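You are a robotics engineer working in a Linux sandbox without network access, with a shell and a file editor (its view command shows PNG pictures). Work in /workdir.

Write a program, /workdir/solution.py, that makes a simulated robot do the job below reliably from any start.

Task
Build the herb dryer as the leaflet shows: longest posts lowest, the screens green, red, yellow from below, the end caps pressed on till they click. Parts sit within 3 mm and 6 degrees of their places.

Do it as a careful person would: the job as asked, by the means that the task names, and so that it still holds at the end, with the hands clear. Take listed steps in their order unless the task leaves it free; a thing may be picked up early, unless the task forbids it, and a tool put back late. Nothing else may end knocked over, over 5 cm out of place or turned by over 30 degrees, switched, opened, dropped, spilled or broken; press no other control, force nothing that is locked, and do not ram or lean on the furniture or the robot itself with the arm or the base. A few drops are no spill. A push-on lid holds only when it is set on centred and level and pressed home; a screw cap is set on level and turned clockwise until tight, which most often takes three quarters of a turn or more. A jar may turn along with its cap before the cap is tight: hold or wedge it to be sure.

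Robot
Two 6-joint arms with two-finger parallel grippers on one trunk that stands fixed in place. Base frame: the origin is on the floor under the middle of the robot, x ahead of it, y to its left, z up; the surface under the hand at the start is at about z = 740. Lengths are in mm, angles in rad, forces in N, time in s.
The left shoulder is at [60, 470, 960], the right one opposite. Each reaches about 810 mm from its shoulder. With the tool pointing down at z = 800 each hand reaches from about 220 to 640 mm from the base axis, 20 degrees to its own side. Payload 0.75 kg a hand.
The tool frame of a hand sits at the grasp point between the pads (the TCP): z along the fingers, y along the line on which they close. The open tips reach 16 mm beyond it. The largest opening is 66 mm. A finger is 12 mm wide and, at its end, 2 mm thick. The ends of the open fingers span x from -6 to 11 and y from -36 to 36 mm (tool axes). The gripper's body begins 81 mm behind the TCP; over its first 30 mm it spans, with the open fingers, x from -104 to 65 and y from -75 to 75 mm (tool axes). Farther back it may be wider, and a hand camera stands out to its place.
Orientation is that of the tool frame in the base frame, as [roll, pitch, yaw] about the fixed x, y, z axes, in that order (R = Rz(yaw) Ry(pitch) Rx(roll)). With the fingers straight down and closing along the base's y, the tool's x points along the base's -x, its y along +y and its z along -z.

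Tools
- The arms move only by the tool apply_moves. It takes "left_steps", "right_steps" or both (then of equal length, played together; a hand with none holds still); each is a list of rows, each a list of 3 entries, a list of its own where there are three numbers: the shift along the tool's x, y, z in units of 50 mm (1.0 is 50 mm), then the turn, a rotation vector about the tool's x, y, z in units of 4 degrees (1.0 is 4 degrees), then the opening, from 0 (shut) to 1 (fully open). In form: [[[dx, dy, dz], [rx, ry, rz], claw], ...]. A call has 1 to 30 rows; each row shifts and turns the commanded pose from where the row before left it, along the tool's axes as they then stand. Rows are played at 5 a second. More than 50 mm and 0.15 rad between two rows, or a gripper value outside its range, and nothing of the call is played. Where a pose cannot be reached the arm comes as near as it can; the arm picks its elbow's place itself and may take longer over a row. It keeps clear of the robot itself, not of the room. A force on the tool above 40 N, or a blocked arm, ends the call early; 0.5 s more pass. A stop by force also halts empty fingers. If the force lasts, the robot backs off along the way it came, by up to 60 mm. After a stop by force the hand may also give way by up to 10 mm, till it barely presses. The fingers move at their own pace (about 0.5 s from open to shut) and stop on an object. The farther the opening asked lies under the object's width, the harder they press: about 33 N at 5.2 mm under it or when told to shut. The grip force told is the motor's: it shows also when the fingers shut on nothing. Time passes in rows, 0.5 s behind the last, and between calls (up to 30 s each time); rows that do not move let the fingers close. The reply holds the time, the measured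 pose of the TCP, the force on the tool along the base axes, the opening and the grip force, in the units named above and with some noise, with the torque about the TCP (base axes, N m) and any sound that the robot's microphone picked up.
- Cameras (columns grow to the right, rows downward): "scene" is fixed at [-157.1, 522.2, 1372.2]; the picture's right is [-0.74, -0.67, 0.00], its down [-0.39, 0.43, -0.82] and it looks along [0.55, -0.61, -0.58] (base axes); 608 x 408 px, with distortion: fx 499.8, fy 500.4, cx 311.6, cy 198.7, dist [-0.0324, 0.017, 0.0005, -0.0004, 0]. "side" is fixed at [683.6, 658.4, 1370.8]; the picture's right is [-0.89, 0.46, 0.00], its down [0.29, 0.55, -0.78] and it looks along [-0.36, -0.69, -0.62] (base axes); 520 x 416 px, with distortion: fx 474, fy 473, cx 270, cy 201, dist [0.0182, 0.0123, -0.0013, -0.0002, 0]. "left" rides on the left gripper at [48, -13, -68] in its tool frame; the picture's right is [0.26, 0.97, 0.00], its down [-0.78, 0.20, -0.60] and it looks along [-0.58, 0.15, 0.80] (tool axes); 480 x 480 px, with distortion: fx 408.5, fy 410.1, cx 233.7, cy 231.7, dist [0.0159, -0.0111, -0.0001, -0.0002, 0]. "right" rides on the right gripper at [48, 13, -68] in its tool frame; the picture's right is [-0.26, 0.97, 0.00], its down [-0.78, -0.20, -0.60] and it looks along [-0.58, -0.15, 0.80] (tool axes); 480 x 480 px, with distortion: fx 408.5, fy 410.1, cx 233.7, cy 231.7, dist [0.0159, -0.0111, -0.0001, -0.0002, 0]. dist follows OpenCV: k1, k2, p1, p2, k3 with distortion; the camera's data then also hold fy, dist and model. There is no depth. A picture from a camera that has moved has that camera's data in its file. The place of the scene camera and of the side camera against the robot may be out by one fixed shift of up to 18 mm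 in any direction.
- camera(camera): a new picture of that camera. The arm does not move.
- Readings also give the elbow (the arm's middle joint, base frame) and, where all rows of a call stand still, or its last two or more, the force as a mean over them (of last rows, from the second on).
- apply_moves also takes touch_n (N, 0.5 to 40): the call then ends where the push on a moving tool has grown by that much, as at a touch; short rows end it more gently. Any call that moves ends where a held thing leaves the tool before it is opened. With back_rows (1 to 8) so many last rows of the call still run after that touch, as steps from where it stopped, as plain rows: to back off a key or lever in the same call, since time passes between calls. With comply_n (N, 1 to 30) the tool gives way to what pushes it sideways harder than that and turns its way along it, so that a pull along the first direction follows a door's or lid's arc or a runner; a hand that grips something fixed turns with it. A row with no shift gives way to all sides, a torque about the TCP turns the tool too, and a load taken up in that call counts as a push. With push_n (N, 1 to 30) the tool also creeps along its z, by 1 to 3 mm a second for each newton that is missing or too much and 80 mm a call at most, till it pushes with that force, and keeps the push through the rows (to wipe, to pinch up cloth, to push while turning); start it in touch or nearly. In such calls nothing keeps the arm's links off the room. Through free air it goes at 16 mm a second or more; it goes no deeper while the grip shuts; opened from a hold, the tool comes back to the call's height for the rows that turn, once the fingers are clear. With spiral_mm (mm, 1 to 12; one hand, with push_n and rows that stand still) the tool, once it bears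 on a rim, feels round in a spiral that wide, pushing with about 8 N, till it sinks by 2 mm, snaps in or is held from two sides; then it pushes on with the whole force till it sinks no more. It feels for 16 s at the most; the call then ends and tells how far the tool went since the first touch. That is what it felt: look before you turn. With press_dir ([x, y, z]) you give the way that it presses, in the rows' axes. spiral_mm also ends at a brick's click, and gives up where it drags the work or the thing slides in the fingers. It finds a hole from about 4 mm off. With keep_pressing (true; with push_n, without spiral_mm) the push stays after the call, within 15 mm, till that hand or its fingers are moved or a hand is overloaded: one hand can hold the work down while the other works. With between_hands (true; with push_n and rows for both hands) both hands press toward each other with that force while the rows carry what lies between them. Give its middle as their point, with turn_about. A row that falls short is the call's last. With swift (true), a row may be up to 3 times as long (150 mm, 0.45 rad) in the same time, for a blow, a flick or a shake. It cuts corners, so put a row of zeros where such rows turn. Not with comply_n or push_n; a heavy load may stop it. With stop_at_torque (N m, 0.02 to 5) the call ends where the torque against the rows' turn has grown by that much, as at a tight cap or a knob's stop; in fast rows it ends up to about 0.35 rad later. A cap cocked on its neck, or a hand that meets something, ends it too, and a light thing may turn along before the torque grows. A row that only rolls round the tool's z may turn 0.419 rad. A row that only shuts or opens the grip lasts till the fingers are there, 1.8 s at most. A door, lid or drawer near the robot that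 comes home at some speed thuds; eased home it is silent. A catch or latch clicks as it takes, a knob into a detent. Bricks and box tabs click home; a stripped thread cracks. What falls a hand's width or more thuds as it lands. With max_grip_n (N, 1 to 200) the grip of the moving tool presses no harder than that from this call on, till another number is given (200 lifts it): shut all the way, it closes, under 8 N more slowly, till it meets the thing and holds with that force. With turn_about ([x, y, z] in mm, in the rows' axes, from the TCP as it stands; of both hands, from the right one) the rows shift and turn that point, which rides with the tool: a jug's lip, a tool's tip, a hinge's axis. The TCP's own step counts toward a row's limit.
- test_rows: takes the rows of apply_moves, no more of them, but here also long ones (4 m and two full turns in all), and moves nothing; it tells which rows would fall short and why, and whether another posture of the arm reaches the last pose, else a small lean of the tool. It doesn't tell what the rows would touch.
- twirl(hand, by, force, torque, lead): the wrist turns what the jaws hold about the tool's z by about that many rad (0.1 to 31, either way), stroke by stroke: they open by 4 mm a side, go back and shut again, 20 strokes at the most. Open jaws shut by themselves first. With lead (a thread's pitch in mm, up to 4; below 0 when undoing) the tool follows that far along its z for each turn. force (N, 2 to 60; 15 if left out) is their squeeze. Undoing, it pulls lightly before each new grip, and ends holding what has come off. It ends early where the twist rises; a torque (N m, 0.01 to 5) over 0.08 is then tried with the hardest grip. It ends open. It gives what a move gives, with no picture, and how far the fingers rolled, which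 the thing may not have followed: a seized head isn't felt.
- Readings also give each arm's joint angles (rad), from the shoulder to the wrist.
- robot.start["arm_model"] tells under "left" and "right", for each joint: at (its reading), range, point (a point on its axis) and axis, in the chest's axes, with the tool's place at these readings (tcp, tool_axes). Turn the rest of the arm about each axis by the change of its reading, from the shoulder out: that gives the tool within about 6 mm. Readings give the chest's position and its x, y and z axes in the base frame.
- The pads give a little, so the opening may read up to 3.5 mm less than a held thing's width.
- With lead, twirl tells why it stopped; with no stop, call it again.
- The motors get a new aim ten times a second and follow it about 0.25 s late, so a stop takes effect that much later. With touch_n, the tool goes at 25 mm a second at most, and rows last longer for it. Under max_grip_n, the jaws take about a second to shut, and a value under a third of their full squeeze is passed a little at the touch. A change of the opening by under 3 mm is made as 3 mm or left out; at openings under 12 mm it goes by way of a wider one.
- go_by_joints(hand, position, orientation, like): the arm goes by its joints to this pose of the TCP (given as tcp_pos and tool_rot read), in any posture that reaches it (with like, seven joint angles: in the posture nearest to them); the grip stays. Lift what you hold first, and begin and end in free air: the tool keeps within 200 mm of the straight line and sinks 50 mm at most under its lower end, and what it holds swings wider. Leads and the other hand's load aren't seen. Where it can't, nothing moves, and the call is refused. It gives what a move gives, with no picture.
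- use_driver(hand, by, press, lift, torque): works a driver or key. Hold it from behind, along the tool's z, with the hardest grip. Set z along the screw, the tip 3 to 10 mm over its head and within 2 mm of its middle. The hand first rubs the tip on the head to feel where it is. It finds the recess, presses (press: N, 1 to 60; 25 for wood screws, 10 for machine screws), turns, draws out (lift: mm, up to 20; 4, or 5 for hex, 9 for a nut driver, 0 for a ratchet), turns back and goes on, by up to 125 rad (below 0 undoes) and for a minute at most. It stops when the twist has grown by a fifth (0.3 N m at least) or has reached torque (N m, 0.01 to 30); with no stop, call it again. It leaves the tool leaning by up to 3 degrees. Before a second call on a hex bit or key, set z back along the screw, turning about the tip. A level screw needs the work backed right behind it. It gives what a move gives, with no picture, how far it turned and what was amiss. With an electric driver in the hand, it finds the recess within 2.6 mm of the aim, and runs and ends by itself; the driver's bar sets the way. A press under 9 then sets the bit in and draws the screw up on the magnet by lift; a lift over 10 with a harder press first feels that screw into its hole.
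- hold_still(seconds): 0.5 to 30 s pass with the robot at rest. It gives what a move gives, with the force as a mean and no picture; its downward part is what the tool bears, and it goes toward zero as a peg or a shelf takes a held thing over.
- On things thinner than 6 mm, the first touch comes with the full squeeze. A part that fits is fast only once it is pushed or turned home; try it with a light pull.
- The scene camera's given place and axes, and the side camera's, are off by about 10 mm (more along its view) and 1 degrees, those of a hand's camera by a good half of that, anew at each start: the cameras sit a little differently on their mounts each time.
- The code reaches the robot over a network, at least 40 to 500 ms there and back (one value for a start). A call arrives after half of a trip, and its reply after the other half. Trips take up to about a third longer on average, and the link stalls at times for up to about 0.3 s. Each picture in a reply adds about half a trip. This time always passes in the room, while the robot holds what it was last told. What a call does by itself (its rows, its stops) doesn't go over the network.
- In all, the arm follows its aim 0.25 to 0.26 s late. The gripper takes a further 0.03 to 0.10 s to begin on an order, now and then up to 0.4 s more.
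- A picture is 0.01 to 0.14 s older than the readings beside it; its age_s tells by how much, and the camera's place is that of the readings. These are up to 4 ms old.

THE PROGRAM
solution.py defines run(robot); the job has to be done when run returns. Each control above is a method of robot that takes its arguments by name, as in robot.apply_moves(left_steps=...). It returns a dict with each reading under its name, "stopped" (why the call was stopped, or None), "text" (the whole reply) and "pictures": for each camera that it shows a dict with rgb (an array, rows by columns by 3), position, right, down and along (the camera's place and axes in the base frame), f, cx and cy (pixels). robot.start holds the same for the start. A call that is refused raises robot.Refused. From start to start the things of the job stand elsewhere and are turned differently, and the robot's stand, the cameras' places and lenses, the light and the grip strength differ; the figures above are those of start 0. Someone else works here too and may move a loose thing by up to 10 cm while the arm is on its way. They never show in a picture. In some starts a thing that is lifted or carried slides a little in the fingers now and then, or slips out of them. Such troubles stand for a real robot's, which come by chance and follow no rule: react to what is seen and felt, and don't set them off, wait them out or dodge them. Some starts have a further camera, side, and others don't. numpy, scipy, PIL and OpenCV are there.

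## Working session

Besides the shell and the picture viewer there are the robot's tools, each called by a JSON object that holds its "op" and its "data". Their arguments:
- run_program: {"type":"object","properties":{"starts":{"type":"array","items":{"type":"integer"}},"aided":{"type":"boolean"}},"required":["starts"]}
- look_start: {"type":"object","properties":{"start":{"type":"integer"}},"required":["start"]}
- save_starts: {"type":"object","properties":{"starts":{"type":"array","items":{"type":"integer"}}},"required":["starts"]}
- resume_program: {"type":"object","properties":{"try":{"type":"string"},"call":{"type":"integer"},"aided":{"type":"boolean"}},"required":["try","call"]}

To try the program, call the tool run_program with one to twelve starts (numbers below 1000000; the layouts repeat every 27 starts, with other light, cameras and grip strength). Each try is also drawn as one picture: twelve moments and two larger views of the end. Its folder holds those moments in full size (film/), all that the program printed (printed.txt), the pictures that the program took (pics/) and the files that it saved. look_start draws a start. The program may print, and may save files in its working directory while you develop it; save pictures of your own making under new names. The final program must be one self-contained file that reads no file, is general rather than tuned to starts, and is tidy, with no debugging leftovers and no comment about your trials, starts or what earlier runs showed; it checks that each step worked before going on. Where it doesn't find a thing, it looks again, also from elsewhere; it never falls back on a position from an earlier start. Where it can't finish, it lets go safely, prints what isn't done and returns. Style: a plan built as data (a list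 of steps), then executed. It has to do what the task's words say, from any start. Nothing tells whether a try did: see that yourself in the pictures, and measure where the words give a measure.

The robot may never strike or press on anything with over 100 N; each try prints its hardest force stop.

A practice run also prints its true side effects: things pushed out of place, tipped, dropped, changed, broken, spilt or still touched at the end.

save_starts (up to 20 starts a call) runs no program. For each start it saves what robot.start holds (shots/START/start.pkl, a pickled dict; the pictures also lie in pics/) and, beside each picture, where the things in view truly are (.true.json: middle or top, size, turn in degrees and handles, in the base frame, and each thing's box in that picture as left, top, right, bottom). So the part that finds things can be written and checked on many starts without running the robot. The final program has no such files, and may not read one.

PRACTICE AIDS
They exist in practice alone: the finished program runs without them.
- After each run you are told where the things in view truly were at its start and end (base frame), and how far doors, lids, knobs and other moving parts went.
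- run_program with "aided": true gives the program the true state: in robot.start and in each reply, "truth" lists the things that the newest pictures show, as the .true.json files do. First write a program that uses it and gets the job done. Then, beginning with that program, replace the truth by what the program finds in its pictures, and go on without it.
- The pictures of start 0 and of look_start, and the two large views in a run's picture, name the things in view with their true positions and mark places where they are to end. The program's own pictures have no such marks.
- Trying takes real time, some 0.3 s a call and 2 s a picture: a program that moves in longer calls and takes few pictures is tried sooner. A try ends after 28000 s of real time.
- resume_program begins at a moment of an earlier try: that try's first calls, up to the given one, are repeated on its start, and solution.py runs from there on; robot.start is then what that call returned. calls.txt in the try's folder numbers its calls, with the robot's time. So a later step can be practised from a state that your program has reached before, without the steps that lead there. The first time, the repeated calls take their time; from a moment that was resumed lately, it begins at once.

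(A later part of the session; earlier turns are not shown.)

```bash
cd /workdir; cat mod/f_site.py
```

```text
# ---------------------------------------------------------------- what stands where

BLURS = (4, 2.5, 2.5, 1.5, 1.5)
TABLE_EDGE = 190.0


def unblocked(model, pose, blockers):
    """The model at this pose, less what the blockers hide."""
    blockers = moved_solids(inv(pose), blockers)

    def outline(eye):
        whole = model(eye)
        return chosen(whole, ~hidden(eye, whole.points, blockers))
    return outline


def sights_of(views, model, pose, count):
    """For each view that shows some of the model: the view, its outline there, and its pose in the camera's axes."""
    sights = []
    for view in views:
        T = inv(view.pose) @ pose
        outline = model(inv(T)[:3, 3])
        outline = chosen(outline, distance(view.pixels(apply(T, outline.points)), view.centre) < 0.7 * view.size[0])
        if view.shows(view.pixels(apply(T, outline.points))).sum() >= 6:
            sights.append((view, thinned(outline, count), T))
    return sights


def locate(view, model, pose, spread, blockers=(), blurs=BLURS):
    """Fits a model that is expected within `spread` of `pose` to a picture."""
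    model = unblocked(model, pose, blockers)
    sights = sights_of([view], model, pose, 140)
    if not sights:
        return Fit(pose, 0.0, 0.0, None)
    T = inv(view.pose) @ pose
    fit = view.align(model, T, spread, (4, 3, 2, 2), T @ climb(sights, spread, blurs))
    return fit._replace(pose=view.pose @ fit.pose)


def locate_in(views, model, pose, spread, blockers=(), blurs=BLURS):
    """Fits a model to several pictures, whose cameras may each be a little off."""
    sights = sights_of(views, unblocked(model, pose, blockers), pose, 60)
    if not sights:
        return Fit(pose, 0.0, 0.0, None)
    pose = pose @ climb(sights, spread, blurs)
    fits = [locate(view, model, pose, [0.005, 0.005, 0.005, 1.2, 1.2, 1.2], blockers, ()) for view, _, _ in sights]
    seen, shares = np.array([(fit.seen, fit.share) for fit in fits]).T
    change = (seen * shares) @ between(pose, np.array([fit.pose for fit in fits])) / (seen @ shares + 20)
    return Fit(pose @ nudge(change), seen @ shares / (seen.sum() + 10), seen.sum(), None)


def lies(kind, pose):
    return kind.round and pose[2, 2] < 0.95


class Part:
    def __init__(self, kind, pose):
        self.kind, self.pose, self.clicked = kind, pose, False

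    @property
    def solids(self):
        return moved_solids(self.pose, self.kind.solids)

    @property
    def middle(self):
        return apply(self.pose, self.kind.height / 2 * UP)

    def find(self, fitter, pictures, spread, blockers):
        """Fits the part with `locate` or `locate_in`; `spread` is about and along the base axes."""
        pivot = inv(self.pose) @ frame(p=self.middle)
        fit = fitter(pictures, about(pivot, self.kind.outline), self.pose @ pivot, spread, blockers)
        return fit._replace(pose=fit.pose @ inv(pivot))

    def overlaps(self, other):
        points = apply(self.pose, self.kind.balls[:, :3])
        return any((gap_to(solid, points) - self.kind.balls[:, 3]).min() < -5 for solid in other.solids)


def assembly(parts, origin):
    """The outline of several parts as one model about `origin`."""
    def outline(eye):
        poses = [inv(origin) @ part.pose for part in parts]
        whole = joined([carried(T, part.kind.outline(apply(inv(T), eye))) for part, T in zip(parts, poses)])
        solids = [solid for part, T in zip(parts, poses) for solid in moved_solids(T, part.kind.solids)]
        return chosen(whole, ~hidden(eye, whole.points, solids))
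    return outline


def solids_of(parts, *without):
    return [solid for part in parts if part not in without for solid in part.solids]


def floor_under(points, solids):
    """The points, set down on the highest solid under each."""
    z = np.full(len(points), TABLE)
    for solid in solids:
        near = np.flatnonzero(distance(points[:, :2], solid.pose[:2, 3]) < distance(solid.half))
        over = near[gap_to(solid, np.c_[points[near, :2], np.full(len(near), solid.pose[2, 3])]) < 0]
        z[over] = np.maximum(z[over], top_of(solid))
    return np.c_[points[:, :2], z]


def tinted(views, colour, points):
    """Which points have about this colour in the pictures that show them."""
    votes, counts = np.zeros((2, len(points)))
    for view in views:
        pixels = view.project(points)
        ratio = np.log((view.at(view.image, pixels) + 4) / (view.grey * colour + 4))
        shade, shown = ratio.mean(1), view.shows(pixels)
        votes += shown & (np.hypot(distance(ratio - shade[:, None]) / 0.26, shade / 0.8) < 1)
        counts += shown
    return votes > 0.39 * counts


def candidates(views, kind, spots, fallen, count):
    """The parts of this kind, resting at some of the spots, that match the pictures best. For a lying part,
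    what matches as well when it is slid along its axis, as the grain of the table does, does not count."""
    rests, found = kind.rests(fallen), []
    coloured = {height: spots[tinted(views, kind.colour, spots + height * UP)] for height in {height for _, height in rests}}
    for R, height in rests:
        anchors = coloured[height] + height * UP
        cells = np.floor(anchors / (70 if kind.round else 250)) @ [1, 100, 10000]
        for cell in np.unique(cells):
            here = anchors[cells == cell]
            pose = frame(R, here.mean(0) - R @ kind.anchor)
            sights = sights_of(views, kind.outline, pose, 36)
            if sights:
                changes = frame(p=(here - here.mean(0)) @ R)
                merit = merits(sights, changes, 2.5, 20)
                best = np.argsort(-merit)[:25]
                slid = sum(merits(sights, shifted(changes[best], way * UP), 2.5, 20) for way in (-20, 20)) / 2
                found += zip(merit[best] - np.maximum(slid, 0) * lies(kind, pose), pose @ changes[best])
    parts = []
    for _, pose in sorted(found, key=lambda entry: -entry[0]):
        if all(distance(Part(kind, pose).middle, part.middle) > 12 for part in parts):
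            parts.append(Part(kind, pose))
            if len(parts) == count:
                break
    return parts


def search_round(views, model, pose):
    """Fits a level model that may lie far from `pose`."""
    changes = grid((0.5, 0.025), (130, 4), (130, 4))
    changes = frame(turn(2, changes[:, 0]), np.c_[changes[:, 1:], np.zeros(len(changes))])
    pose = pose @ changes[merits(sights_of(views, model, pose, 30), changes, 4).argmax()]
    return locate_in(views, model, pose, [1e-4, 1e-4, 0.012, 3, 3, 0.1])


class Site:
    """The mat, the dryer as far as it is built, the loose parts, and the room that the arms keep out of."""

    def __init__(self):
        self.mat, self.room, self.dryer, self.loose, self.racks, self.unsure = None, None, [], [], [], True
        self.keep_out = [box((560, -900, 0), (1500, 900, 950))]

    def solids(self, *without):
        blanket = [box((150, -900, 0), (1500, 900, 850))] if self.unsure else []
        return blanket + self.keep_out + solids_of(filter(None, [self.mat] + self.dryer + self.loose), *without)

    def blockers(self, *without):
        return solids_of(self.dryer + self.loose, *without)

    def bearing(self):
        """The parts that make up the dryer's top, on which the next part is set."""
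        top = max(i for i, part in enumerate(self.dryer) if part.kind is PLATE or not part.kind.round)
        return self.dryer[top:]

    def missing(self, kind):
        return kind.count - sum(part.kind is kind for part in self.dryer + self.loose)

    def is_on_dryer(self, part):
        return (np.abs(apply(inv(self.dryer[0].pose), part.middle)[:2]) < PLATE.half).all()

    def find_mat(self, views):
        """Finds the mat, and keeps the arms away from whatever stands round it."""
        fit = search_round(views, MAT_SLAB.outline, shifted(self.dryer[0].pose, (MAT - PLATE_TOP) * UP))
        LOG_('mat', fit.share, between(self.dryer[0].pose, fit.pose))
        if fit.share < 0.5:
            raise Trouble("the mat does not show")
        self.mat, (a, b) = Part(MAT_SLAB, fit.pose), MAT_SLAB.half
        round_it = [box((a + 68, -900, -12), (900, 900, 200))]
        for side in (1, -1):
            round_it += [box((a + 25, side * b, -12), (900, side * 900, 130)), box((-a, side * (b + 45), -12), (a, side * 900, 25))]
        self.keep_out = moved_solids(fit.pose, round_it)

    def check_dryer(self, views):
        """Finds the dryer again; returns those of its top parts that are not in their places, and forgets them."""
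        plate = self.dryer[0].pose
        model = assembly(self.dryer, plate)
        fit = locate_in(views, model, plate, [1e-4, 1e-4, 0.01, 2, 2, 0.1])
        LOG_('dryer', fit.share, between(plate, fit.pose))
        if fit.share < 0.6:
            fit = max(fit, search_round(views, model, plate), key=lambda fit: fit.share)
            LOG_('dryer', fit.share, between(plate, fit.pose))
        if fit.share < 0.4:
            raise Trouble("the dryer does not show")
        if distance(between(plate, fit.pose) * [0, 0, 100, 1, 1, 0]) > 2:
            for part in self.dryer:
                part.pose = fit.pose @ inv(plate) @ part.pose
        top = self.bearing()[1:] or self.dryer[1:][-1:]
        astray = [part for part in top if not part.clicked and self.is_astray(part, locate_in, views)]
        self.dryer = [part for part in self.dryer if part not in astray]
        return astray

    def check_loose(self, views):
        """Finds the loose parts again; returns those that no longer show where they were, and forgets them."""
        gone = []
        for part in self.loose:
            fit = part.find(locate_in, views, [0.01, 0.01, 0.04, 2, 2, 0.5], self.blockers(part))
            if fit.share > 0.62:
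                part.pose = fit.pose
            else:
                LOG_('  gone', part.kind.name, fit.share, fit.seen, part.middle)
                gone.append(part)
        self.loose = [part for part in self.loose if part not in gone]
        return gone

    def is_astray(self, part, fitter, pictures, blockers=()):
        """Whether the pictures show the place of a part of the dryer, but not the part in it."""
        fit = part.find(fitter, pictures, [0.02, 0.02, 0.02, 1.5, 1.5, 1.5], self.blockers(part) + list(blockers))
        off = motion(part.pose, fit.pose)
        LOG_('  end', fit.share, fit.seen, off * [57, 57, 57, 1, 1, 1])
        return fit.seen > 25 and (fit.share < 0.55 or distance(off[3:]) > 3.5 or distance(off[:3]) > 0.07)

    def spots(self):
        """Points on and round the mat, on whatever lies there, at which a part could rest."""
        points = apply(self.mat.pose, np.c_[grid((290, 3), (510, 3)), np.zeros(193 * 341)])
        barred = np.any([gap_to(solid, points) < 0 for solid in self.keep_out], axis=0) | (points[:, 0] < TABLE_EDGE)
        return floor_under(points[~barred], self.mat.solids + self.blockers())

    def admit(self, views, parts, least, leaning=False):
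        """Fits the parts to the pictures. Missing ones that show well join the loose ones; doubtful ones are returned."""
        blockers, fits = self.blockers(), []
        for part in parts:
            for tilt, sink, doubt in [(0.002 if part.kind.round else 0.01, 0.5, 0), (0.12, 4, 0.05)][:1 + leaning]:
                fit = part.find(locate_in, views, [tilt, tilt, 0.06, 3, 3, sink], blockers)
                tint = tinted(views, part.kind.colour, apply(fit.pose, part.kind.core)).mean()
                doubt += 0.4 * max(0.75 - tint, 0) + 0.08 * (fit.pose[2, 2] < -0.5)
                fits.append((fit.share - doubt, Part(part.kind, fit.pose), fit.seen, tint))
        fits.sort(key=lambda entry: -entry[0])
        for score, part, seen, tint in fits:
            take = score > least and self.is_new(part)
            LOG_('  +' if take else '  -', part.kind.name, score, seen, tint, part.middle, part.pose[:3, 2], 'old' * (not self.is_new(part)))
            if take:
                self.loose.append(part)
        return [part for score, part, seen, tint in fits if 0.45 < score <= least]

    def is_new(self, part):
        return self.missing(part.kind) and not any(map(part.overlaps, self.dryer + self.loose))

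    def find_standing(self, views):
        """Finds those of the missing parts that stand upright and show clearly; returns the doubtful ones."""
        spots = self.spots()
        return self.admit(views, [part for kind in filter(self.missing, KINDS)
                                  for part in candidates(views, kind, spots, False, 2 * self.missing(kind) + 1)], 0.7)

    def guess(self, views):
        """Where the missing parts might lie."""
        spots = self.spots()
        return [part for kind in filter(self.missing, KINDS) for part in candidates(views, kind, spots, True, 2 * self.missing(kind) + 2)]

    def verify(self, views, guess):
        """Finds a part at or near a guess, in pictures from near by."""
        spots = self.spots()
        spots = spots[distance(spots[:, :2], apply(guess.pose, guess.kind.anchor)[:2]) < 30]
        near = candidates(views, guess.kind, spots, False, 1) + candidates(views, guess.kind, spots, True, 3)
        self.admit(views, [guess] + near, 0.62, leaning=True)

    def find_room(self, views):
        """Notes how far the bare mat reaches round each of its points, and where frames lay at first."""
        self.racks = self.racks or [part.pose for part in self.loose if not part.kind.round]
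        points = apply(self.mat.pose, np.c_[grid(*zip(MAT_SLAB.half, (2, 2))), np.zeros(171 * 401)])
        plain, counts = np.zeros((2, len(points)))
        for view in views:
            pixels = view.project(points)
            plain += view.shows(pixels) & (view.at(cv2.blur(np.abs(view.field(0)), (3, 3)), pixels) < 0.25)
            counts += view.shows(pixels)
        bare = (plain > 0.6 * counts) & (floor_under(points, self.blockers())[:, 2] < MAT)
        self.room = 2 * cv2.distanceTransform(np.pad(bare.reshape(171, 401), 1).astype(np.uint8), cv2.DIST_L2, 5)[1:-1, 1:-1]

    def room_at(self, points):
        index = np.round((apply(inv(self.mat.pose), points)[..., :2] + MAT_SLAB.half) / 2).astype(int)
        index = np.clip(index, 0, np.array(self.room.shape) - 1)
        return self.room[index[..., 0], index[..., 1]]

    def free_poses(self, part):
        """Poses in which a part could be set down, with a cost for how tight it is there."""
        kind, found = part.kind, []
        if not kind.round:
            poses = [rack for rack in self.racks if least_gaps(rack[None], kind.balls, self.blockers(part)).min() > 2]
            return [(0, pose) for pose in poses] + [(2, part.pose)]
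        points = apply(self.mat.pose, np.c_[grid(*zip(MAT_SLAB.half, (5, 5))), np.zeros(69 * 161)])
        axis, needed = np.outer([0, kind.seat / 2, kind.seat - 9, kind.height], UP), np.array([12, 17, 21, 7])
        for R, height in kind.rests(False) + kind.rests(True)[1:30:2]:
            poses = frame(R, points + height * UP - R @ kind.anchor)
            spare = (self.room_at(apply(poses, axis)) - needed).min(1)
            poses, spare = poses[spare > 0], spare[spare > 0]
            spare = np.minimum(spare, least_gaps(poses, kind.balls, self.blockers(part)).min(1) - 10)
            while spare.max(initial=0) > 0:
                best = spare.argmax()
                found.append((15 / (2 + spare[best]), poses[best]))
                spare[distance(poses[:, :3, 3], poses[best, :3, 3]) < 45] = 0
        return sorted(found, key=lambda entry: entry[0])
```

```bash
cd /workdir; cat mod/g_hand.py mod/h_choose.py
```

```text
# ---------------------------------------------------------------- one hand at work

ROUND_WEIGHTS = np.array([25, 25, 4, 1, 1, 0.5])       # how much an error of turn and of place counts
FRAME_WEIGHTS = np.array([50, 50, 80, 1, 1, 0.5])
PROBES = np.array([(0, 0, 0)] * 3 + [(1.2 * np.cos(a), 1.2 * np.sin(a), 0) for a in 2.5 * np.arange(7)])
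WIDE = 22.0     # the gap that an arm keeps while it swings


class Hand(Arm):
    """An arm with its camera and the part that it holds."""

    def __init__(self, robot, hand, site):
        super().__init__(robot, hand)
        self.eye = Eye(self)
        self.site, self.part, self.held, self.grasp, self.pinched = site, None, None, None, None

    def body(self, margin=0):
        """The arm as solids; the gripper's come last."""
        elbow, wrist, _ = links(self.hand, self.q)
        limbs = [box(p - 42, p + 42) for p in np.linspace(elbow, wrist, 5) + self.base]
        gap = self.width / 2
        gripper = [box((-110, -75, -200), (65, 75, -70)), box((-32, -gap - 24, -70), (30, gap + 24, -18)),
                   box((-16, -gap - 13, -18), (19, gap + 13, 16))]
        return [solid._replace(half=solid.half + margin) for solid in limbs + moved_solids(self.pose(), gripper)]

    def gaps(self, path, solids):
        """For each posture, how near the arm and its load come to the solids."""
        spheres = opened(self.hand, self.opening)
        if self.part:
            spheres = np.vstack([spheres, np.c_[apply(self.held, self.part.kind.balls[:, :3]), self.part.kind.balls[:, 3]]])
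        return np.minimum(least_gaps(self.pose(path), spheres, solids).min(1), forearm_gaps(self, path, solids))

    def exits(self, q, solids):
        """Joint paths from posture q into free air: straight up, and then with the arm drawn in."""
        rising, found = [q], []
        while len(rising) < 9:
            higher = self.solve_near(shifted(self.pose(rising[-1]), 25 * UP), rising[-1])
            if joint_margin(higher) < 0.01 or np.abs(higher - rising[-1]).max() > 0.3:
                break
            rising.append(higher)
        for count in range(1, len(rising) + 1):
            drawn_in = rising[count - 1] + np.arange(1, 13)[:, None] * [0, -0.08, 0.04, 0, 0, 0]
            path = np.vstack([rising[:count], drawn_in[joint_margin(drawn_in) > 0.01]])
            gaps = self.gaps(path, solids)
            fine = np.minimum.accumulate(gaps) > min(gaps[0], 8) - 1
            found += [path[:end] for end in range(count, len(path) + 1, 3) if fine[end - 1] and gaps[end - 1] > WIDE]
        return sorted(found, key=len)[:12] + found[-3:]

    def route(self, start, goal, solids):
        """The shortest way out, across and in that keeps well clear of the solids, or None."""
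        for out, back in sorted(product(self.exits(start, solids), self.exits(goal, solids)), key=lambda pair: sum(map(len, pair))):
            count = int(np.abs(back[-1] - out[-1]).max() / 0.04) + 2
            if self.gaps(np.linspace(out[-1], back[-1], count), solids).min() > WIDE:
                return out, back[::-1]
        return None

    def travel(self, *goals):
        """Goes to the first of these postures to which there is a free way."""
        solids = self.site.solids() + self.other.body()
        way = next(filter(None, (self.route(self.q, goal, solids) for goal in goals)), None)
        if not way:
            raise NoWay("the %s arm has no free way" % self.hand)
        up, down = way
        if len(up) > 1:
            self.follow(up[1:])
        self.swing(down[0])
        if len(down) > 1:
            self.follow(down[1:])

    def travel_over(self, q, heights, way=UP):
        """Goes to the first of these heights over a posture that can be reached."""
        goals = [self.solve_near(shifted(self.pose(q), height * way), q) for height in heights]
        self.travel(*(goal for goal in goals if joint_margin(goal) > 0.01 and np.abs(goal - q).max() < 1))

    def park(self):
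        q = inverse(self.hand, frame(turn(2, -0.3 * SIDE[self.hand]) @ turn(1, np.pi), [330, 420 * SIDE[self.hand], 1070]))
        if distance(self.q, q) > 0.2:
            self.travel(q)

    def vantages(self, target, ranges, keep_out=()):
        """Postures in free air from which the camera looks at the target."""
        heading = np.arctan2(*(target - SHOULDER[self.hand])[1::-1])
        away, tilt, yaw, roll = np.array(list(product(ranges, np.arange(-0.2, 1, 0.22), (-0.9, -0.45, 0, 0.45, 0.9),
                                                      (-1.2, -0.6, 0, 0.6, 1.2)))).T
        R = turn(2, heading + yaw) @ turn(1, np.pi - tilt) @ turn(2, roll)
        sight = apply(self.eye.mount, away[:, None] * unit([0, -0.12, 1]))
        q = self.solve(frame(R, target - (R @ sight[..., None])[..., 0]), 1)
        q = q[(joint_margin(q) > 0.1) & (np.abs(q[:, 3]) < 1.5) & (q[:, 4] > 0.2)]
        return q[self.gaps(q, self.site.solids() + self.other.body() + list(keep_out)) >= FAR]

    def watch(self, goal):
        """Goes to where the camera has the best view of the other hand's load and of what it is set on."""
        keep_out = [box(goal[:3, 3] - [95, 120, 60], goal[:3, 3] + [95, 120, 70])] + self.other.body(25)
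        options = self.vantages(goal[:3, 3] + 15 * UP, (210, 260, 320), keep_out)
        points = np.vstack([apply(goal, CORNERS + z * UP) for z in (-20, 5, 25, 60)])
        costs = []
        for q in options:
            camera = self.pose(q) @ self.eye.mount
            away = camera[:3, 3] - goal[:3, 3]
            costs.append(distance(away) / 80 + 8 * abs(unit(away)[2] - 0.62) + 0.3 * posture_cost(q)
                         - 0.4 * self.eye.would_show(camera, points, self.other.body()[-2:]).sum())
        self.grip(FULL_OPENING)
        self.travel(*options[np.argsort(costs)[:4]])

    def settle(self, held, goal, weights, within):
        """Trims the arm's place until the pose that rides on the tool is near enough to its goal."""
        for _ in range(3):
            if distance(weights * motion(self.pose() @ held, goal)) < within:
                return
            self.trim(held, goal, weights)

    def pick(self, part, grasp, q):
        """Looks closely at a part, grips it and lifts it."""
        T = self.pose(q)
        self.travel_over(q, (45, 35), way_in(T))
        self.grip(grasp.opening + 10)
        fit = part.find(locate, self.eye.look(), [0.012, 0.012, 0.04, 3, 3, 0.7], self.site.blockers(part))
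        LOG_('pick', fit.share, fit.seen, fit.pose[:3, 3] - part.pose[:3, 3])
        if fit.share < 0.6:
            raise Trouble("the %s is not where it was seen" % part.kind.name)
        part.pose, T = fit.pose, fit.pose @ inv(part.pose) @ T
        self.opening = grasp.opening
        self.go(shifted(T, 14 * way_in(T)), 12)
        self.go(shifted(T, 2 * way_in(T)), 6)
        self.settle(np.eye(4), T, np.array([20, 20, 20, 1, 1, 0.7]), 1.5)
        LOG_('at', between(T, self.pose())[3:])
        self.grip(0, max_grip_n=part.kind.squeeze)
        self.order("hold_still", seconds=0.5)
        if not -4.5 < self.width - grasp.width < 2:
            self.let_go(grasp.opening)
            raise Trouble("the fingers missed the %s" % part.kind.name)
        self.part, self.held, self.grasp = part, inv(self.pose()) @ part.pose, grasp
        self.site.loose.remove(part)
        self.pinched = (inv(self.pose()) @ T)[:3, 3] + [3.5, 0, 8]
        self.held[1, 3] -= self.pinched[1]
        self.pinched[1] = 0
        self.go(shifted(self.pose(), 35 * UP), 10)
        LOG_('width', self.width)
        if part.kind.round:
            self.held = inv(self.pose()) @ self.find_load(self.eye.look(), 1)

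    def load(self):
        return self.pose() @ self.held

    def find_load(self, view, slack, blockers=()):
        """The pose of the held part in a picture; it may have slid in the fingers."""
        pivot = frame(p=self.pinched)
        model = about(inv(self.held) @ pivot, self.part.kind.outline)
        spread = np.array([0.03, 0.08, 0.03, 2.5, 0.7, 2.5] if self.part.kind.round else [0.05, 0.08, 0.03, 3, 3, 3])
        fits = []
        for wider in (slack, 1.5, 3):
            fits.append(locate(view, model, self.pose() @ pivot, spread * wider, blockers, (6, 4, 4, 2.5, 2.5, 1.5, 1.5)))
            if fits[-1].share > 0.75:
                break
        fit = max(fits, key=lambda fit: fit.share)
        change = between(self.pose() @ pivot, fit.pose)
        LOG_('load', len(fits), fit.share, fit.seen, np.degrees(change[:3]), change[3:])
        if fit.share < 0.5:
            raise Trouble("the %s does not show in the hand" % self.part.kind.name)
        return fit.pose @ inv(pivot) @ self.held

    def find_goal(self, view, goal, blockers):
        """Where a goal on the dryer lies in a picture."""
        bearing = self.site.bearing()
        fit = locate(view, assembly(bearing, goal), goal, [0.005, 0.005, 0.01, 2, 2, 1.5],
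                     blockers + self.site.blockers(*bearing))
        LOG_('goal', fit.share, fit.seen, fit.pose[:3, 3] - goal[:3, 3], np.degrees(between(goal, fit.pose)[:3]))
        if fit.share < 0.3 and fit.seen > 60:
            raise Trouble("the dryer is not where it was seen")
        return fit.pose if fit.share > 0.5 else goal

    def sight(self, goal, slack=0.6):
        """Measures the load and its goal, a round part by this hand's camera and a frame by the other's."""
        kind = self.part.kind
        view, gripper = (self.eye.look(), []) if kind.round else (self.other.eye.look(), self.body()[-3:])
        seen = self.find_load(view, slack, gripper)
        there = self.find_goal(view, goal, gripper + moved_solids(seen, kind.solids))
        if kind.round:
            self.held = inv(self.pose()) @ seen
            return self.facing(frame(goal[:3, :3], there[:3, 3]))
        self.held = inv(self.pose()) @ goal @ inv(there) @ seen
        return goal

    def facing(self, goal):
        """The goal, turned about its axis as the held part is if that part is round."""
        if not self.part.kind.round:
            return goal
        R = goal[:3, :3].T @ self.load()[:3, :3]
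        return goal @ frame(turn(2, np.arctan2(R[1, 0] - R[0, 1], R[0, 0] + R[1, 1])))

    def carry(self, pose, step=20.0, free=True):
        self.go(pose @ inv(self.held), step, free)

    def sunk(self, goal):
        """How far the held part is down over its pins."""
        return goal[2, 3] + self.part.kind.pin - self.load()[2, 3]

    def seat(self, place, q):
        """Threads the held part onto its pins, trying round the aim until it goes down."""
        kind, pin = self.part.kind, self.part.kind.pin
        weights = ROUND_WEIGHTS if kind.round else FRAME_WEIGHTS
        self.travel_over(q, pin + np.array([35, 25, 17]))
        if not kind.round:
            self.other.watch(place)
            self.sight(place, 1)
        for attempt, aside in enumerate(PROBES):
            if distance(between(self.facing(place) @ inv(self.held), self.pose(q))[:3]) > 0.35:
                raise Trouble("the %s has turned in the fingers" % kind.name)
            self.carry(shifted(self.facing(place), (pin + 10) * UP), 8)
            goal = shifted(self.sight(place), aside)
            off = lambda: motion(goal, self.load()) * [57, 57, 57, 1, 1, 1]
            self.carry(shifted(goal, (pin + 5) * UP))
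            self.settle(self.held, shifted(goal, (pin + 3.5) * UP), weights, 1.3)
            LOG_('hover', attempt, off())
            if self.sunk(goal) < -9:
                raise Trouble("something is in the way of the %s" % kind.name)
            for depth, promising in ((3, -9), (7, 1.5), (8, 2.5), (9, 4)):
                self.trim(self.held, shifted(goal, (pin - depth) * UP), weights, free=False)
                LOG_('  down', off(), self.force)
                if not promising < self.sunk(goal) < 4:
                    break
            if self.sunk(goal) >= 4:
                self.carry(shifted(goal, -UP), 6, free=False)
                for _ in range(2):
                    if self.sunk(goal) < pin - 2:
                        self.trim(self.held, shifted(goal, -UP), weights, free=False)
                LOG_('  seat', off(), self.force)
                goal = self.sight(place)
                LOG_('  seen', off())
                if self.sunk(goal) > min(5, pin - 6):
                    return
        raise Trouble("the %s does not go onto its pins" % kind.name)

    def set_down(self, pose, q):
        """Lowers the held part to a free spot and lets go of it."""
        self.travel_over(q, (40, 30))
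        if self.part.kind.round:
            self.held = inv(self.pose()) @ self.find_load(self.eye.look(), 0.6)
        pose = self.facing(pose)
        self.carry(shifted(pose, 12 * UP), 10)
        self.carry(shifted(pose, 2 * UP), 4, free=False)
        for _ in range(2):
            self.trim(self.held, shifted(pose, -0.5 * UP), np.array([30, 30, 30, 0.4, 0.4, 1]), free=False)
            LOG_('  set', motion(pose, self.load()) * [57, 57, 57, 1, 1, 1], self.force)
        self.leave(self.site.loose, shifted(pose, motion(pose, self.load())[3:] * [1, 1, 0]))

    def abandon(self):
        """Lowers the held part till it meets something, and lets go of it there."""
        for _ in range(20):
            gap = self.gaps(self.q[None], self.site.solids())[0]
            if gap < 2:
                break
            self.go(shifted(self.pose(), -gap * UP), 10, free=False)
        self.leave(self.site.loose, self.load())

    def leave(self, parts, pose):
        """Lets go of the held part, which now belongs to `parts` and stands at this pose."""
        self.part.pose = pose
        parts.append(self.part)
        self.part = None
        self.let_go(self.grasp.opening)

    def let_go(self, opening):
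        self.grip(opening)
        self.rise()

    def rise(self):
        T = self.pose()
        self.go(shifted(T, 45 * way_in(T)), 10)

    def press(self, cap, q):
        """Presses a cap home with the shut fingertips."""
        T = self.pose(q)
        self.grip(0)
        self.travel_over(q, (25, 15))
        self.go(shifted(T, 7 * UP), 10)
        self.settle(np.eye(4), shifted(T, 4 * UP), np.array([10, 10, 4, 1, 1, 0.5]), 1.5)
        self.go(shifted(T, -4 * UP), 3, free=False)
        LOG_('touch', motion(T, self.pose())[3:], self.force)
        self.bear_down(lambda: cap.clicked)
        self.go(shifted(self.pose(), 30 * UP), 10)


# ---------------------------------------------------------------- choosing hand, part and grasp

Move = namedtuple("Move", "cost hand part grasp pick place pose")
Reach = namedtuple("Reach", "cost q")
AWKWARD, RELAY_COST = 14.0, 25.0


def cheapest(moves):
    return min(moves, key=lambda move: move.cost, default=Move(np.inf, *[None] * 6))


def shortlist(options, count):
    """For each hand that has any, its best grasps with their costs."""
    lists = []
    for hand, grasps, reach in options:
        best = np.argsort(reach.cost + grasps.cost)[:min(count, np.isfinite(reach.cost).sum())]
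        lists += [(hand, chosen(grasps, best), chosen(reach, best))] if len(best) else []
    return lists


class Chooser:
    """Weighs the ways to bring a part somewhere; with `whim` above zero it also takes less obvious ones.
    `goals` holds for each kind the places on the dryer that are still empty, in their order."""

    def __init__(self, hands, site, goals, rng, whim):
        self.hands, self.site, self.goals, self.rng, self.whim = hands, site, goals, rng, whim

    def reach(self, hand, part, pose, grasps, solids=None):
        solids = (solids or self.site.solids(part)) + moved_solids(pose, part.kind.solids)
        return Reach(*stations(hand, part.kind, pose, grasps, solids))

    def picks(self, part, solids=None):
        """For each hand, what its grasps of the part cost where the part is now."""
        grasps = part.kind.grasps(lies(part.kind, part.pose))
        return [(hand, grasps, self.reach(hand, part, part.pose, grasps, solids)) for hand in self.hands]

    def threading(self, kind, goal, lying):
        """For each hand, what it costs to set a part on the goal in each grasp."""
        grasps, options = kind.grasps(lying), []
        usable, solids = np.isfinite(grasps.threading), self.site.solids() + moved_solids(goal, kind.solids)
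        for hand in self.hands:
            cost, q = grasps.threading.astype(float), np.zeros((len(usable), 6))
            more, q[usable] = stations(hand, kind, goal, chosen(grasps, usable), solids, kind.pin + 22)
            cost[usable] += more
            options.append((hand, grasps, Reach(cost, q)))
        return options

    def move(self, hand, part, grasps, picks, places, pose):
        cost = picks.cost + places.cost + grasps.cost + 0.3 * distance(picks.q, places.q) + self.whim * self.rng.random(len(picks.q))
        best = cost.argmin()
        return Move(cost[best], hand, part, chosen(grasps, best), picks.q[best], places.q[best], pose)

    def later_solids(self, part):
        """What will stand round a part when its turn has come."""
        plate, earlier = self.site.dryer[0].pose, list(self.goals)[:list(self.goals).index(part.kind)]
        tower = box((*-Frame.half, -1), (*Frame.half, self.goals[part.kind][0][2, 3] - PLATE_TOP))
        return self.site.solids(part, *(other for other in self.site.loose if other.kind in earlier)) + moved_solids(plate, [tower])

    def next_move(self, kind):
        """The move toward the first goal that leaves the best parts for the other goals, or one that prepares for it."""
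        parts = [part for part in self.site.loose if part.kind is kind]
        if not parts:
            raise Trouble("no %s is to be seen" % kind.name)
        parts = list(filter(self.site.is_on_dryer, parts)) or parts
        picks, moves = [self.picks(part) for part in parts], []
        for goal in self.goals[kind][:len(parts)]:
            places = {lying: self.threading(kind, goal, lying) for lying in {lies(kind, part.pose) for part in parts}}
            moves.append([cheapest(self.move(hand, part, grasps, pick, place, goal) for (hand, grasps, pick), (_, _, place)
                                   in zip(options, places[lies(kind, part.pose)])) for part, options in zip(parts, picks)])
        costs = np.minimum([[move.cost for move in row] for row in moves], RELAY_COST)
        costs[0] = 1.1 * costs[0] + [100 * (not within_reach(options)) for options in picks]
        best = linear_sum_assignment(costs)[1][0]
        move = moves[0][best]
        if not within_reach(picks[best]):
            move = self.make_way(parts[best])
        elif move.cost > AWKWARD:
            move = cheapest([move._replace(cost=move.cost + 4), self.relay(parts[best])])
        if np.isinf(move.cost):
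            raise Trouble("no hand can bring the %s to its place" % kind.name)
        return move

    def relay(self, part, away_from=None):
        """The move that sets a part down where it can be gripped anew and taken to its goal, at the cost of both."""
        kind, goal, later = part.kind, self.goals[part.kind][0], self.later_solids(part)
        count = 12 if kind.round else 1000
        firsts = shortlist(self.picks(part), count)
        seconds = {lying: shortlist(self.threading(kind, goal, lying), count) for lying in {False, kind.round}}
        away_from, best = away_from or part, cheapest([])
        for tight, pose in self.site.free_poses(part)[:400]:
            if distance(pose[:3, 3], away_from.pose[:3, 3]) < (40 if away_from is part else 130):
                continue
            first = cheapest(self.move(hand, part, grasps, pick, self.reach(hand, part, pose, grasps), pose)
                             for hand, grasps, pick in firsts)
            if tight + first.cost + 6 < best.cost:
                second = cheapest(self.move(hand, part, grasps, self.reach(hand, part, pose, grasps, later), place, goal)
                                  for hand, grasps, place in seconds[lies(kind, pose)])
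                total = tight + first.cost + min(second.cost, RELAY_COST + 10 * lies(kind, pose))
                best = cheapest([best, first._replace(cost=total)])
        LOG_('relay', best.cost)
        return best

    def make_way(self, part):
        """The move that takes away a neighbour which keeps the hands from a part."""
        others = sorted((other for other in self.site.loose if other is not part), key=lambda other: distance(other.middle, part.middle))
        for group in [[other] for other in others[:4]] + [others[:2], others[:3]]:
            if within_reach(self.picks(part, self.site.solids(part, *group))):
                move = self.relay(group[0], part)
                if np.isfinite(move.cost):
                    return move
        return cheapest([])

    def fetch(self):
        """The move that brings in a part to which the growing dryer would bar the way, if there is one."""
        for part in self.site.loose:
            if part.kind.round and not within_reach(self.picks(part, self.later_solids(part))):
                move = self.relay(part)
                if np.isfinite(move.cost):
                    return move
        return None

    def put_down(self, hand):
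        """The move that sets the held part down again."""
        part, grasps = hand.part, grasp_table([hand.grasp._replace(pose=inv(hand.held))])
        move = cheapest(self.move(hand, part, grasps, Reach(tight + 3 * lies(part.kind, pose), hand.q[None]),
                                  Reach(*stations(hand, part.kind, pose, grasps, self.site.solids())), pose)
                        for tight, pose in self.site.free_poses(part)[:400])
        if np.isinf(move.cost):
            raise Trouble("there is no room for the %s" % part.kind.name)
        return move

    def press(self, cap):
        """The hand and the posture that press a cap best."""
        grasps = CAP.presses()
        options = [(hand, self.reach(hand, cap, cap.pose, grasps)) for hand in self.hands]
        move = cheapest(self.move(hand, cap, grasps, reach, reach, cap.pose) for hand, reach in options)
        if np.isinf(move.cost):
            raise Trouble("no hand reaches the top of an end cap")
        return move


def within_reach(options):
    return any(np.isfinite(reach.cost).any() for _, _, reach in options)
```

```bash
cd /workdir; cat mod/i_job.py mod/z_main.py; cat exp/full.py exp/common.py build.sh brief.sh
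```

```text
# ---------------------------------------------------------------- the job

Step = namedtuple("Step", "action kind at", defaults=(None, None))
SURVEY = Step("survey")
LOOKOUTS = [(480, 0), (480, -180), (480, 180), (620, 0), (340, 0)]


def make_plan():
    """The steps in the leaflet's order; `at` is from the middle of the plate's top."""
    steps = [Step("find_plate"), Step("calibrate"), SURVEY, Step("gather")]
    corners, level = CORNERS[:, :2], 0.0
    for post_kind, screen in ((LONG, GREEN), (MEDIUM, RED), (SHORT, YELLOW)):
        steps += [Step("fit", post_kind, (*corner, level)) for corner in corners]
        steps.append(Step("fit", screen, (0, 0, level + post_kind.seat)))
        level += post_kind.seat + screen.seat
    steps.append(Step("fit", COVER, (0, 0, level)))
    for corner in corners:
        at = (*corner, level + COVER.seat)
        steps += [Step("fit", CAP, at), Step("press", CAP, at)]
    return steps + [Step("inspect")]


def describe(step):
    return step.action.replace("_", " ") + (" " + step.kind.name if step.kind else "")


class Job:
    """Carries out the steps and knows which of them are done."""

    def __init__(self, robot, steps):
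        self.steps, self.finished, self.failures = steps, set(), dict.fromkeys(steps, 0)
        self.site, self.rng = Site(), np.random.default_rng(1)
        self.hands = left, right = [Hand(robot, hand, self.site) for hand in SIDE]
        left.other, right.other = right, left

    def place_of(self, step):
        return self.site.dryer[0].pose @ frame(p=step.at)

    def part_at(self, step):
        return next((part for part in self.site.dryer[1:]
                     if part.kind is step.kind and distance(part.pose[:3, 3], self.place_of(step)[:3, 3]) < 5), None)

    def done(self, step):
        if step.kind is None:
            return step in self.finished
        part = self.part_at(step)
        return part is not None and (step.action != "press" or part.clicked)

    def do(self, step):
        getattr(self, step.action)(step)
        self.finished.add(step)

    def chooser(self, step):
        goals = {}
        for other in self.steps:
            if other.action == "fit" and not self.done(other):
                goals.setdefault(other.kind, []).append(self.place_of(other))
        return Chooser(self.hands, self.site, goals, self.rng, 1.5 * self.failures[step])

    def visit(self, hand, postures):
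        """Pictures from those of the postures to which there is a way."""
        hand.other.park()
        hand.grip(FULL_OPENING)
        for q in postures:
            try:
                hand.travel(q)
            except NoWay:
                continue
            yield hand.eye.look()

    def visit_all(self, options):
        """Pictures from postures of either hand."""
        options, views = sorted(options, key=lambda option: option[1][0]), []
        for hand in self.hands:
            postures = [q for owner, q in options if owner is hand]
            views += self.visit(hand, postures) if postures else []
        return views

    def overlook(self, hand, postures):
        """The highest and plainest of the postures."""
        cost = np.abs(postures[:, 3]) + np.abs(postures[:, 5]) - hand.pose(postures)[:, 2, 3] / 200
        return postures[np.argsort(cost + 0.5 * sum(self.failures.values()) * self.rng.random(len(cost)))[:1]]

    def find_plate(self, step):
        """Looks for the base plate. Its first sighting, set level, is the datum for both arms."""
        for spot, hand in product(LOOKOUTS, self.hands):
            for view in self.visit(hand, self.overlook(hand, hand.vantages(np.r_[spot, PLATE_TOP], (330, 400)))):
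                found = find_plate(view)
                if found is not None:
                    seen = view.pose @ found
                    level = rot(np.cross(seen[:3, 2], UP))
                    x, y, _ = view.pose[:3, 3] + level @ (seen - view.pose)[:3, 3]
                    self.site.dryer = [Part(PLATE, frame(turn(2, rotvec(level @ seen[:3, :3])[2]), (x, y, PLATE_TOP)))]
                    self.site.keep_out = [box((x + 190, -900, 0), (1500, 900, 950))]
                    LOG_('plate', hand.hand, spot, x, y, np.degrees(rotvec(self.site.dryer[0].pose[:3, :3])))
                    return
        raise Trouble("the base plate is not to be seen")

    def calibrate(self, step):
        """Each hand looks at the plate from postures that differ as much as possible."""
        plate, scale = self.site.dryer[0].pose, np.array([3, 2, 2, 1, 1, 1])
        for hand in self.hands:
            hand.other.park()
            options = hand.vantages(plate[:3, 3], (190, 260, 330))
            postures, eye = list(self.overlook(hand, options)), hand.eye
            while 0 < len(postures) < 14:
                postures.append(options[distance(options[:, None] * scale, postures * scale).min(1).argmax()])
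            for view in self.visit(hand, postures):
                if len(eye.of_fingers) < 3:
                    eye.sight_fingers(view)
                if eye.sight_plate(view, plate) and len(eye.of_plate) >= 8:
                    eye.drop_outliers()
                    if len(eye.of_plate) >= 8:
                        break
            eye.drop_outliers()
            if len(eye.of_plate) < 5 or not eye.of_fingers:
                raise Trouble("the %s camera does not see the plate and its fingers well enough" % hand.hand)

    def tour(self, count=12):
        """Pictures that between them show every spot of the mat and round it, most spots several times."""
        plate = self.site.dryer[0].pose
        points = apply(plate, np.c_[grid((240, 40), (440, 40)), np.zeros(13 * 23)])
        top = max(map(top_of, solids_of(self.site.dryer)))
        tower = moved_solids(plate, [box((-50, -75, 1), (50, 75, top - PLATE_TOP))])
        options, gains = [], []
        for hand, target in product(self.hands, apply(plate, np.c_[grid((120, 120), (340, 170)), np.zeros(15)])):
            for q in hand.vantages(target, (330, 400))[self.rng.integers(7)::7]:
                camera = hand.pose(q) @ hand.eye.mount
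                away = camera[:3, 3] - points
                options.append((hand, q))
                gains.append(hand.eye.would_show(camera, points, tower) * np.clip((650 - distance(away)) / 300, 0, 1)
                             * (unit(away)[:, 2] > 0.5))
        gains, shown, taken = np.array(gains), np.zeros(len(points)), []
        for _ in range(count):
            best = (gains @ 0.4 ** shown).argmax()
            taken.append(options[best])
            shown, gains[best] = shown + gains[best], 0
        return self.visit_all(taken)

    def close_looks(self, target, size, count):
        """Pictures of a thing of this size from near by, from ways that differ as much as they can."""
        options = [(hand, q) for hand in self.hands for q in hand.vantages(target, size / 2 + np.array([190, 230, 280, 340]))]
        cameras = np.array([(hand.pose(q) @ hand.eye.mount)[:3, 3] for hand, q in options]).reshape(-1, 3)
        blockers = [solid for solid in self.site.blockers() if gap_to(solid, target[None])[0] > 15]
        ways = unit(cameras - target)
        costs = (distance(cameras, target) / 80 + 5 * np.abs(ways[:, 2] - 0.8) + 10 * hidden(target, cameras, blockers)
                 + 0.3 * posture_cost(np.array([q for _, q in options]).reshape(-1, 6)) + self.rng.random(len(options)))
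        taken = []
        for _ in options[:count]:
            best = costs.argmin()
            taken.append(options[best])
            costs += 4 * np.maximum(1 - distance(ways, ways[best]) / 0.7, 0)
        return self.visit_all(taken)

    def clear_hands(self, step=SURVEY):
        """Frees both hands of whatever they hold or touch, and parks them."""
        for hand in self.hands:
            hand.order("hold_still", seconds=0.5)
            if hand.part and hand.width < hand.grasp.width - 6:
                self.site.loose.append(hand.part)
                hand.part = None
            if hand.gaps(hand.q[None], self.site.solids())[0] < 10:
                hand.rise()
        for hand in sorted(self.hands, key=lambda hand: hand.part is not None):
            if hand.part:
                move = self.chooser(step).put_down(hand)
                hand.set_down(move.pose, move.place)
            hand.park()

    def dryer_looks(self):
        top = max(map(top_of, solids_of(self.site.dryer)))
        return self.close_looks(np.r_[self.site.dryer[0].pose[:2, 3], top - 10], 200, 3)

    def look_into(self, guesses):
        for guess in filter(self.site.is_new, guesses):
            LOG_('guess', guess.kind.name, guess.middle, guess.pose[:3, 2])
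            self.site.verify(self.close_looks(guess.middle, 60 if guess.kind.round else 200, 2), guess)

    def survey(self, step):
        """Takes stock: where the mat, the dryer and the loose parts are, and where there is room."""
        site = self.site
        self.clear_hands()
        site.unsure, suspects = True, []
        for attempt in range(3):
            views = self.tour() + (self.dryer_looks() if site.dryer[1:] else [])
            if not site.mat:
                site.find_mat(views)
            if not attempt:
                suspects = site.check_dryer(views) + site.check_loose(views)
            self.look_into(site.find_standing(views) + suspects)
            self.look_into(site.guess(views))
            if not any(map(site.missing, KINDS)):
                break
        site.find_room(views)
        site.unsure = False

    def take(self, move):
        hand, part = move.hand, move.part
        LOG_('==', part.kind.name, hand.hand, 'cost', move.cost, part.middle, 'up', part.pose[:3, 2], 'to', move.pose[:3, 3], move.pose[:3, 2],
             'tilt %.0f' % np.degrees(np.arccos(-move.grasp.pose[2, 2])), move.grasp.pose[:3, 3], move.grasp.opening, move.pick, move.place)
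        hand.other.park()
        hand.cap = part if part.kind is CAP else None
        hand.pick(part, move.grasp, move.pick)

    def gather(self, step):
        """Brings in the parts that could not be reached later on."""
        for _ in self.site.loose[:4]:
            move = self.chooser(step).fetch()
            if move is None:
                return
            self.take(move)
            move.hand.set_down(move.pose, move.place)

    def fit(self, step):
        """Sets a part on its pins and looks at the result; or makes a move that has to come before that."""
        move = self.chooser(step).next_move(step.kind)
        hand, part = move.hand, move.part
        self.take(move)
        if not np.allclose(move.pose, self.place_of(step)):
            hand.set_down(move.pose, move.place)
            return
        hand.seat(move.pose, move.place)
        hand.leave(self.site.dryer, move.pose)
        view, gripper = (hand.eye.look(), []) if part.kind.round else (hand.other.eye.look(), hand.body()[-3:])
        if self.site.is_astray(part, locate, view, gripper):
            raise Trouble("the %s does not sit in its place" % part.kind.name)

    def press(self, step):
        """Presses a cap home till it clicks."""
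        move = self.chooser(step).press(self.part_at(step))
        LOG_('== press', move.hand.hand, move.cost, 'tilt %.0f' % np.degrees(np.arccos(-move.grasp.pose[2, 2])), move.pick)
        move.hand.other.park()
        move.hand.cap = move.part
        move.hand.press(move.part, move.pick)
        if not move.part.clicked:
            raise Trouble("an end cap did not click")

    def inspect(self, step):
        """Looks over the finished dryer."""
        views = self.dryer_looks()
        self.site.check_dryer(views)
        if any(self.site.is_astray(part, locate_in, views) for part in self.site.bearing()):
            raise Trouble("the cover or an end cap does not show in its place")

    def stand_back(self):
        """Leaves both hands empty and clear of the work, whatever has happened."""
        for action in (self.clear_hands, self.clear_hands, self.abandon_loads, self.clear_hands):
            try:
                action()
            except Exception as trouble:
                print("standing back:", trouble)
                LOG_('TROUBLE', traceback.format_exc())

    def abandon_loads(self):
        for hand in self.hands:
            if hand.part:
                hand.abandon()


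def execute(job, patience=14):
    """Does the first step that is not done, until none is left; after any trouble it takes stock first."""
    for _ in range(4 * len(job.steps)):
        step = next((step for step in job.steps if not job.done(step)), None)
        if step is None or job.failures[step] >= 5 or sum(job.failures.values()) >= patience:
            return
        try:
            job.do(step)
        except Exception as trouble:
            print("%s: %s" % (describe(step), trouble))
            LOG_('TROUBLE', trouble if isinstance(trouble, Trouble) else traceback.format_exc())
            job.failures[step] += 1
            job.finished.discard(SURVEY)


def run(robot):
    job = Job(robot, make_plan())
    execute(job)
    job.stand_back()
    undone = [describe(step) for step in job.steps if step != SURVEY and not job.done(step)]
    print("Not done: " + ", ".join(undone) if undone else "The dryer is built and all four caps have clicked.")
def run(robot):
    robot = Spy(robot); job = None
    try:
        job = Job(robot, make_plan()[:NSTEPS]); execute(job); job.stand_back()
    except Exception as e:
        LOG_(traceback.format_exc()); print('EXC', repr(e)[:200])
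    finally:
        print('done', sum(map(job.done, job.steps)), 'of', len(job.steps))
        dump(); pickle.dump((SURVEYS, job.site.dryer[0].pose if job.site.dryer else None, robot.start.get('truth'), {h.hand: (h.offsets, h.base, h.eye.mount) for h in job.hands}), open('survey.pkl', 'wb'))
NSTEPS = 99


import pickle, traceback
np.set_printoptions(precision=1, suppress=True, linewidth=200)
LOG, TEXT, FITS = [], [], {}
def LOG_(*a):
    TEXT.append('%4d %6.1f ' % (len(LOG), next((r['time'] for _, _, r in LOG[::-1] if 'time' in r), 0)) + ' '.join('%.2f' % x if isinstance(x, (float, np.floating)) else str(x) for x in a))
class Spy:
    def __init__(s, robot): s.robot, s.start, s.Refused = robot, robot.start, robot.Refused
    def __getattr__(s, name):
        def call(**k):
            r = getattr(s.robot, name)(**k); LOG.append((name, k, r))
            extra = [l for l in r['text'].split('\n') if any(w in l.lower() for w in ('sound', 'click', 'thud', 'heard'))]
            if r['stopped'] or extra: LOG_('!!', name, r['stopped'], extra)
            return r
        return call
_align = View.align
def _spy_align(self, *a, **k):
    self.last = None; f = _align(self, *a, **k)
    if self.last is not None:
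        FITS.setdefault(getattr(self, 'index', 0), []).append([np.float32(x) for x in self.last[:3]])
    return f
View.align = _spy_align
def dump():
    pickle.dump(LOG, open('log.pkl', 'wb')); open('log.txt', 'w').write('\n'.join(TEXT) + '\n')
    pickle.dump(FITS, open('fits.pkl', 'wb'))
TRUE_KINDS = {k.name: k for k in (LONG, MEDIUM, SHORT)}
TRUE_KINDS.update({'green drying screen': GREEN, 'red drying screen': RED, 'yellow drying screen': YELLOW, 'muslin cover': COVER})
def true_things(robot):
    out = []
    for t in robot.start['truth']:
        if t['name'] not in TRUE_KINDS: continue
        k = TRUE_KINDS[t['name']]; c = np.array(t['centre'], float)
        if t['tilt'] > 45:
            R = turn(2, np.radians(t['yaw'])) @ turn(1, np.pi / 2); out.append([k, frame(R, c - R[:, 2] * k.height / 2)])
        else: out.append([k, frame(p=[c[0], c[1], t['foot_top_z'][0]])])
    off = [p for k, p in out if k is GREEN][0][:3, 3] - [360, 265, 760]
    for x, y in ((330, -118), (330, -66), (330, -14), (333, 141)): out.append([CAP, frame(p=off + [x, y, 752])])
    return out, off
def truth_near(reply, kind, p):
    c = [t for t in reply.get('truth', []) if TRUE_KINDS.get(t['name'], CAP) is kind]
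    if not c: return None
    t = min(c, key=lambda t: distance(t['centre'], p)); return np.array(t['centre']) - p, t['tilt'], t['foot_top_z']
SURVEYS = []
_look = Eye.look
def _spy_look(self):
    v = _look(self); v.index = len(LOG); return v
Eye.look = _spy_look
SNAPS = []
_visit_all = Job.visit_all
def _spy_visit_all(self, options):
    views = _visit_all(self, options); SURVEYS.append([(v.index, v.pose, v.free, v.grey) for v in views]); LOG_('views', len(SURVEYS) - 1, len(views)); return views
Job.visit_all = _spy_visit_all
def snapshot(job, why):
    P = lambda p: p and (p.kind.name, p.pose.copy(), p.clicked); s = job.site
    SNAPS.append(dict(why=why, call=len(LOG), mat=s.mat and s.mat.pose, dryer=[P(p) for p in s.dryer], loose=[P(p) for p in s.loose], racks=s.racks,
        room=None if s.room is None else s.room.astype(np.float16), keep_out=[tuple(x) for x in s.keep_out], unsure=s.unsure,
        hands=[dict(q=h.q, aim=h.aim, offsets=h.offsets, base=h.base, held=h.held, width=h.width, opening=h.opening, pinched=h.pinched, lag=h.lag.copy(), way=h.way,
                    part=P(h.part), grasp=h.grasp and tuple(h.grasp), mount=h.eye.mount, greys=[np.median(h.eye.greys or [np.ones(3)], axis=0)]) for h in job.hands]))
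_do = Job.do
def _spy_do(self, step):
    snapshot(self, 'before %s %s' % (step.action, step.kind and step.kind.name))
    try: _do(self, step)
    except Exception as e:
        snapshot(self, 'after %r' % e); raise
Job.do = _spy_do
_dump = dump
def dump():
    _dump(); pickle.dump(SNAPS, open('snaps.pkl', 'wb'))
#!/bin/bash
# build.sh [experiment file]
cd /workdir
if [ -n "$1" ]; then cat $(ls mod/*.py | grep -v z_) exp/common.py "$@" > solution.py; else cat mod/*.py > solution.py; fi
python -c "import ast;ast.parse(open('solution.py').read())"
#!/bin/bash
# brief.sh logfile : the main lines of a log
grep -v "^ *[0-9]* *[0-9.]*  *\(load\|goal\|hover\|down\|seat\|seen\|at\|width\|pick\|end\|-\|+\|push\|touch\|set\|cal\) " "$1" | cut -c1-${2:-200}
```

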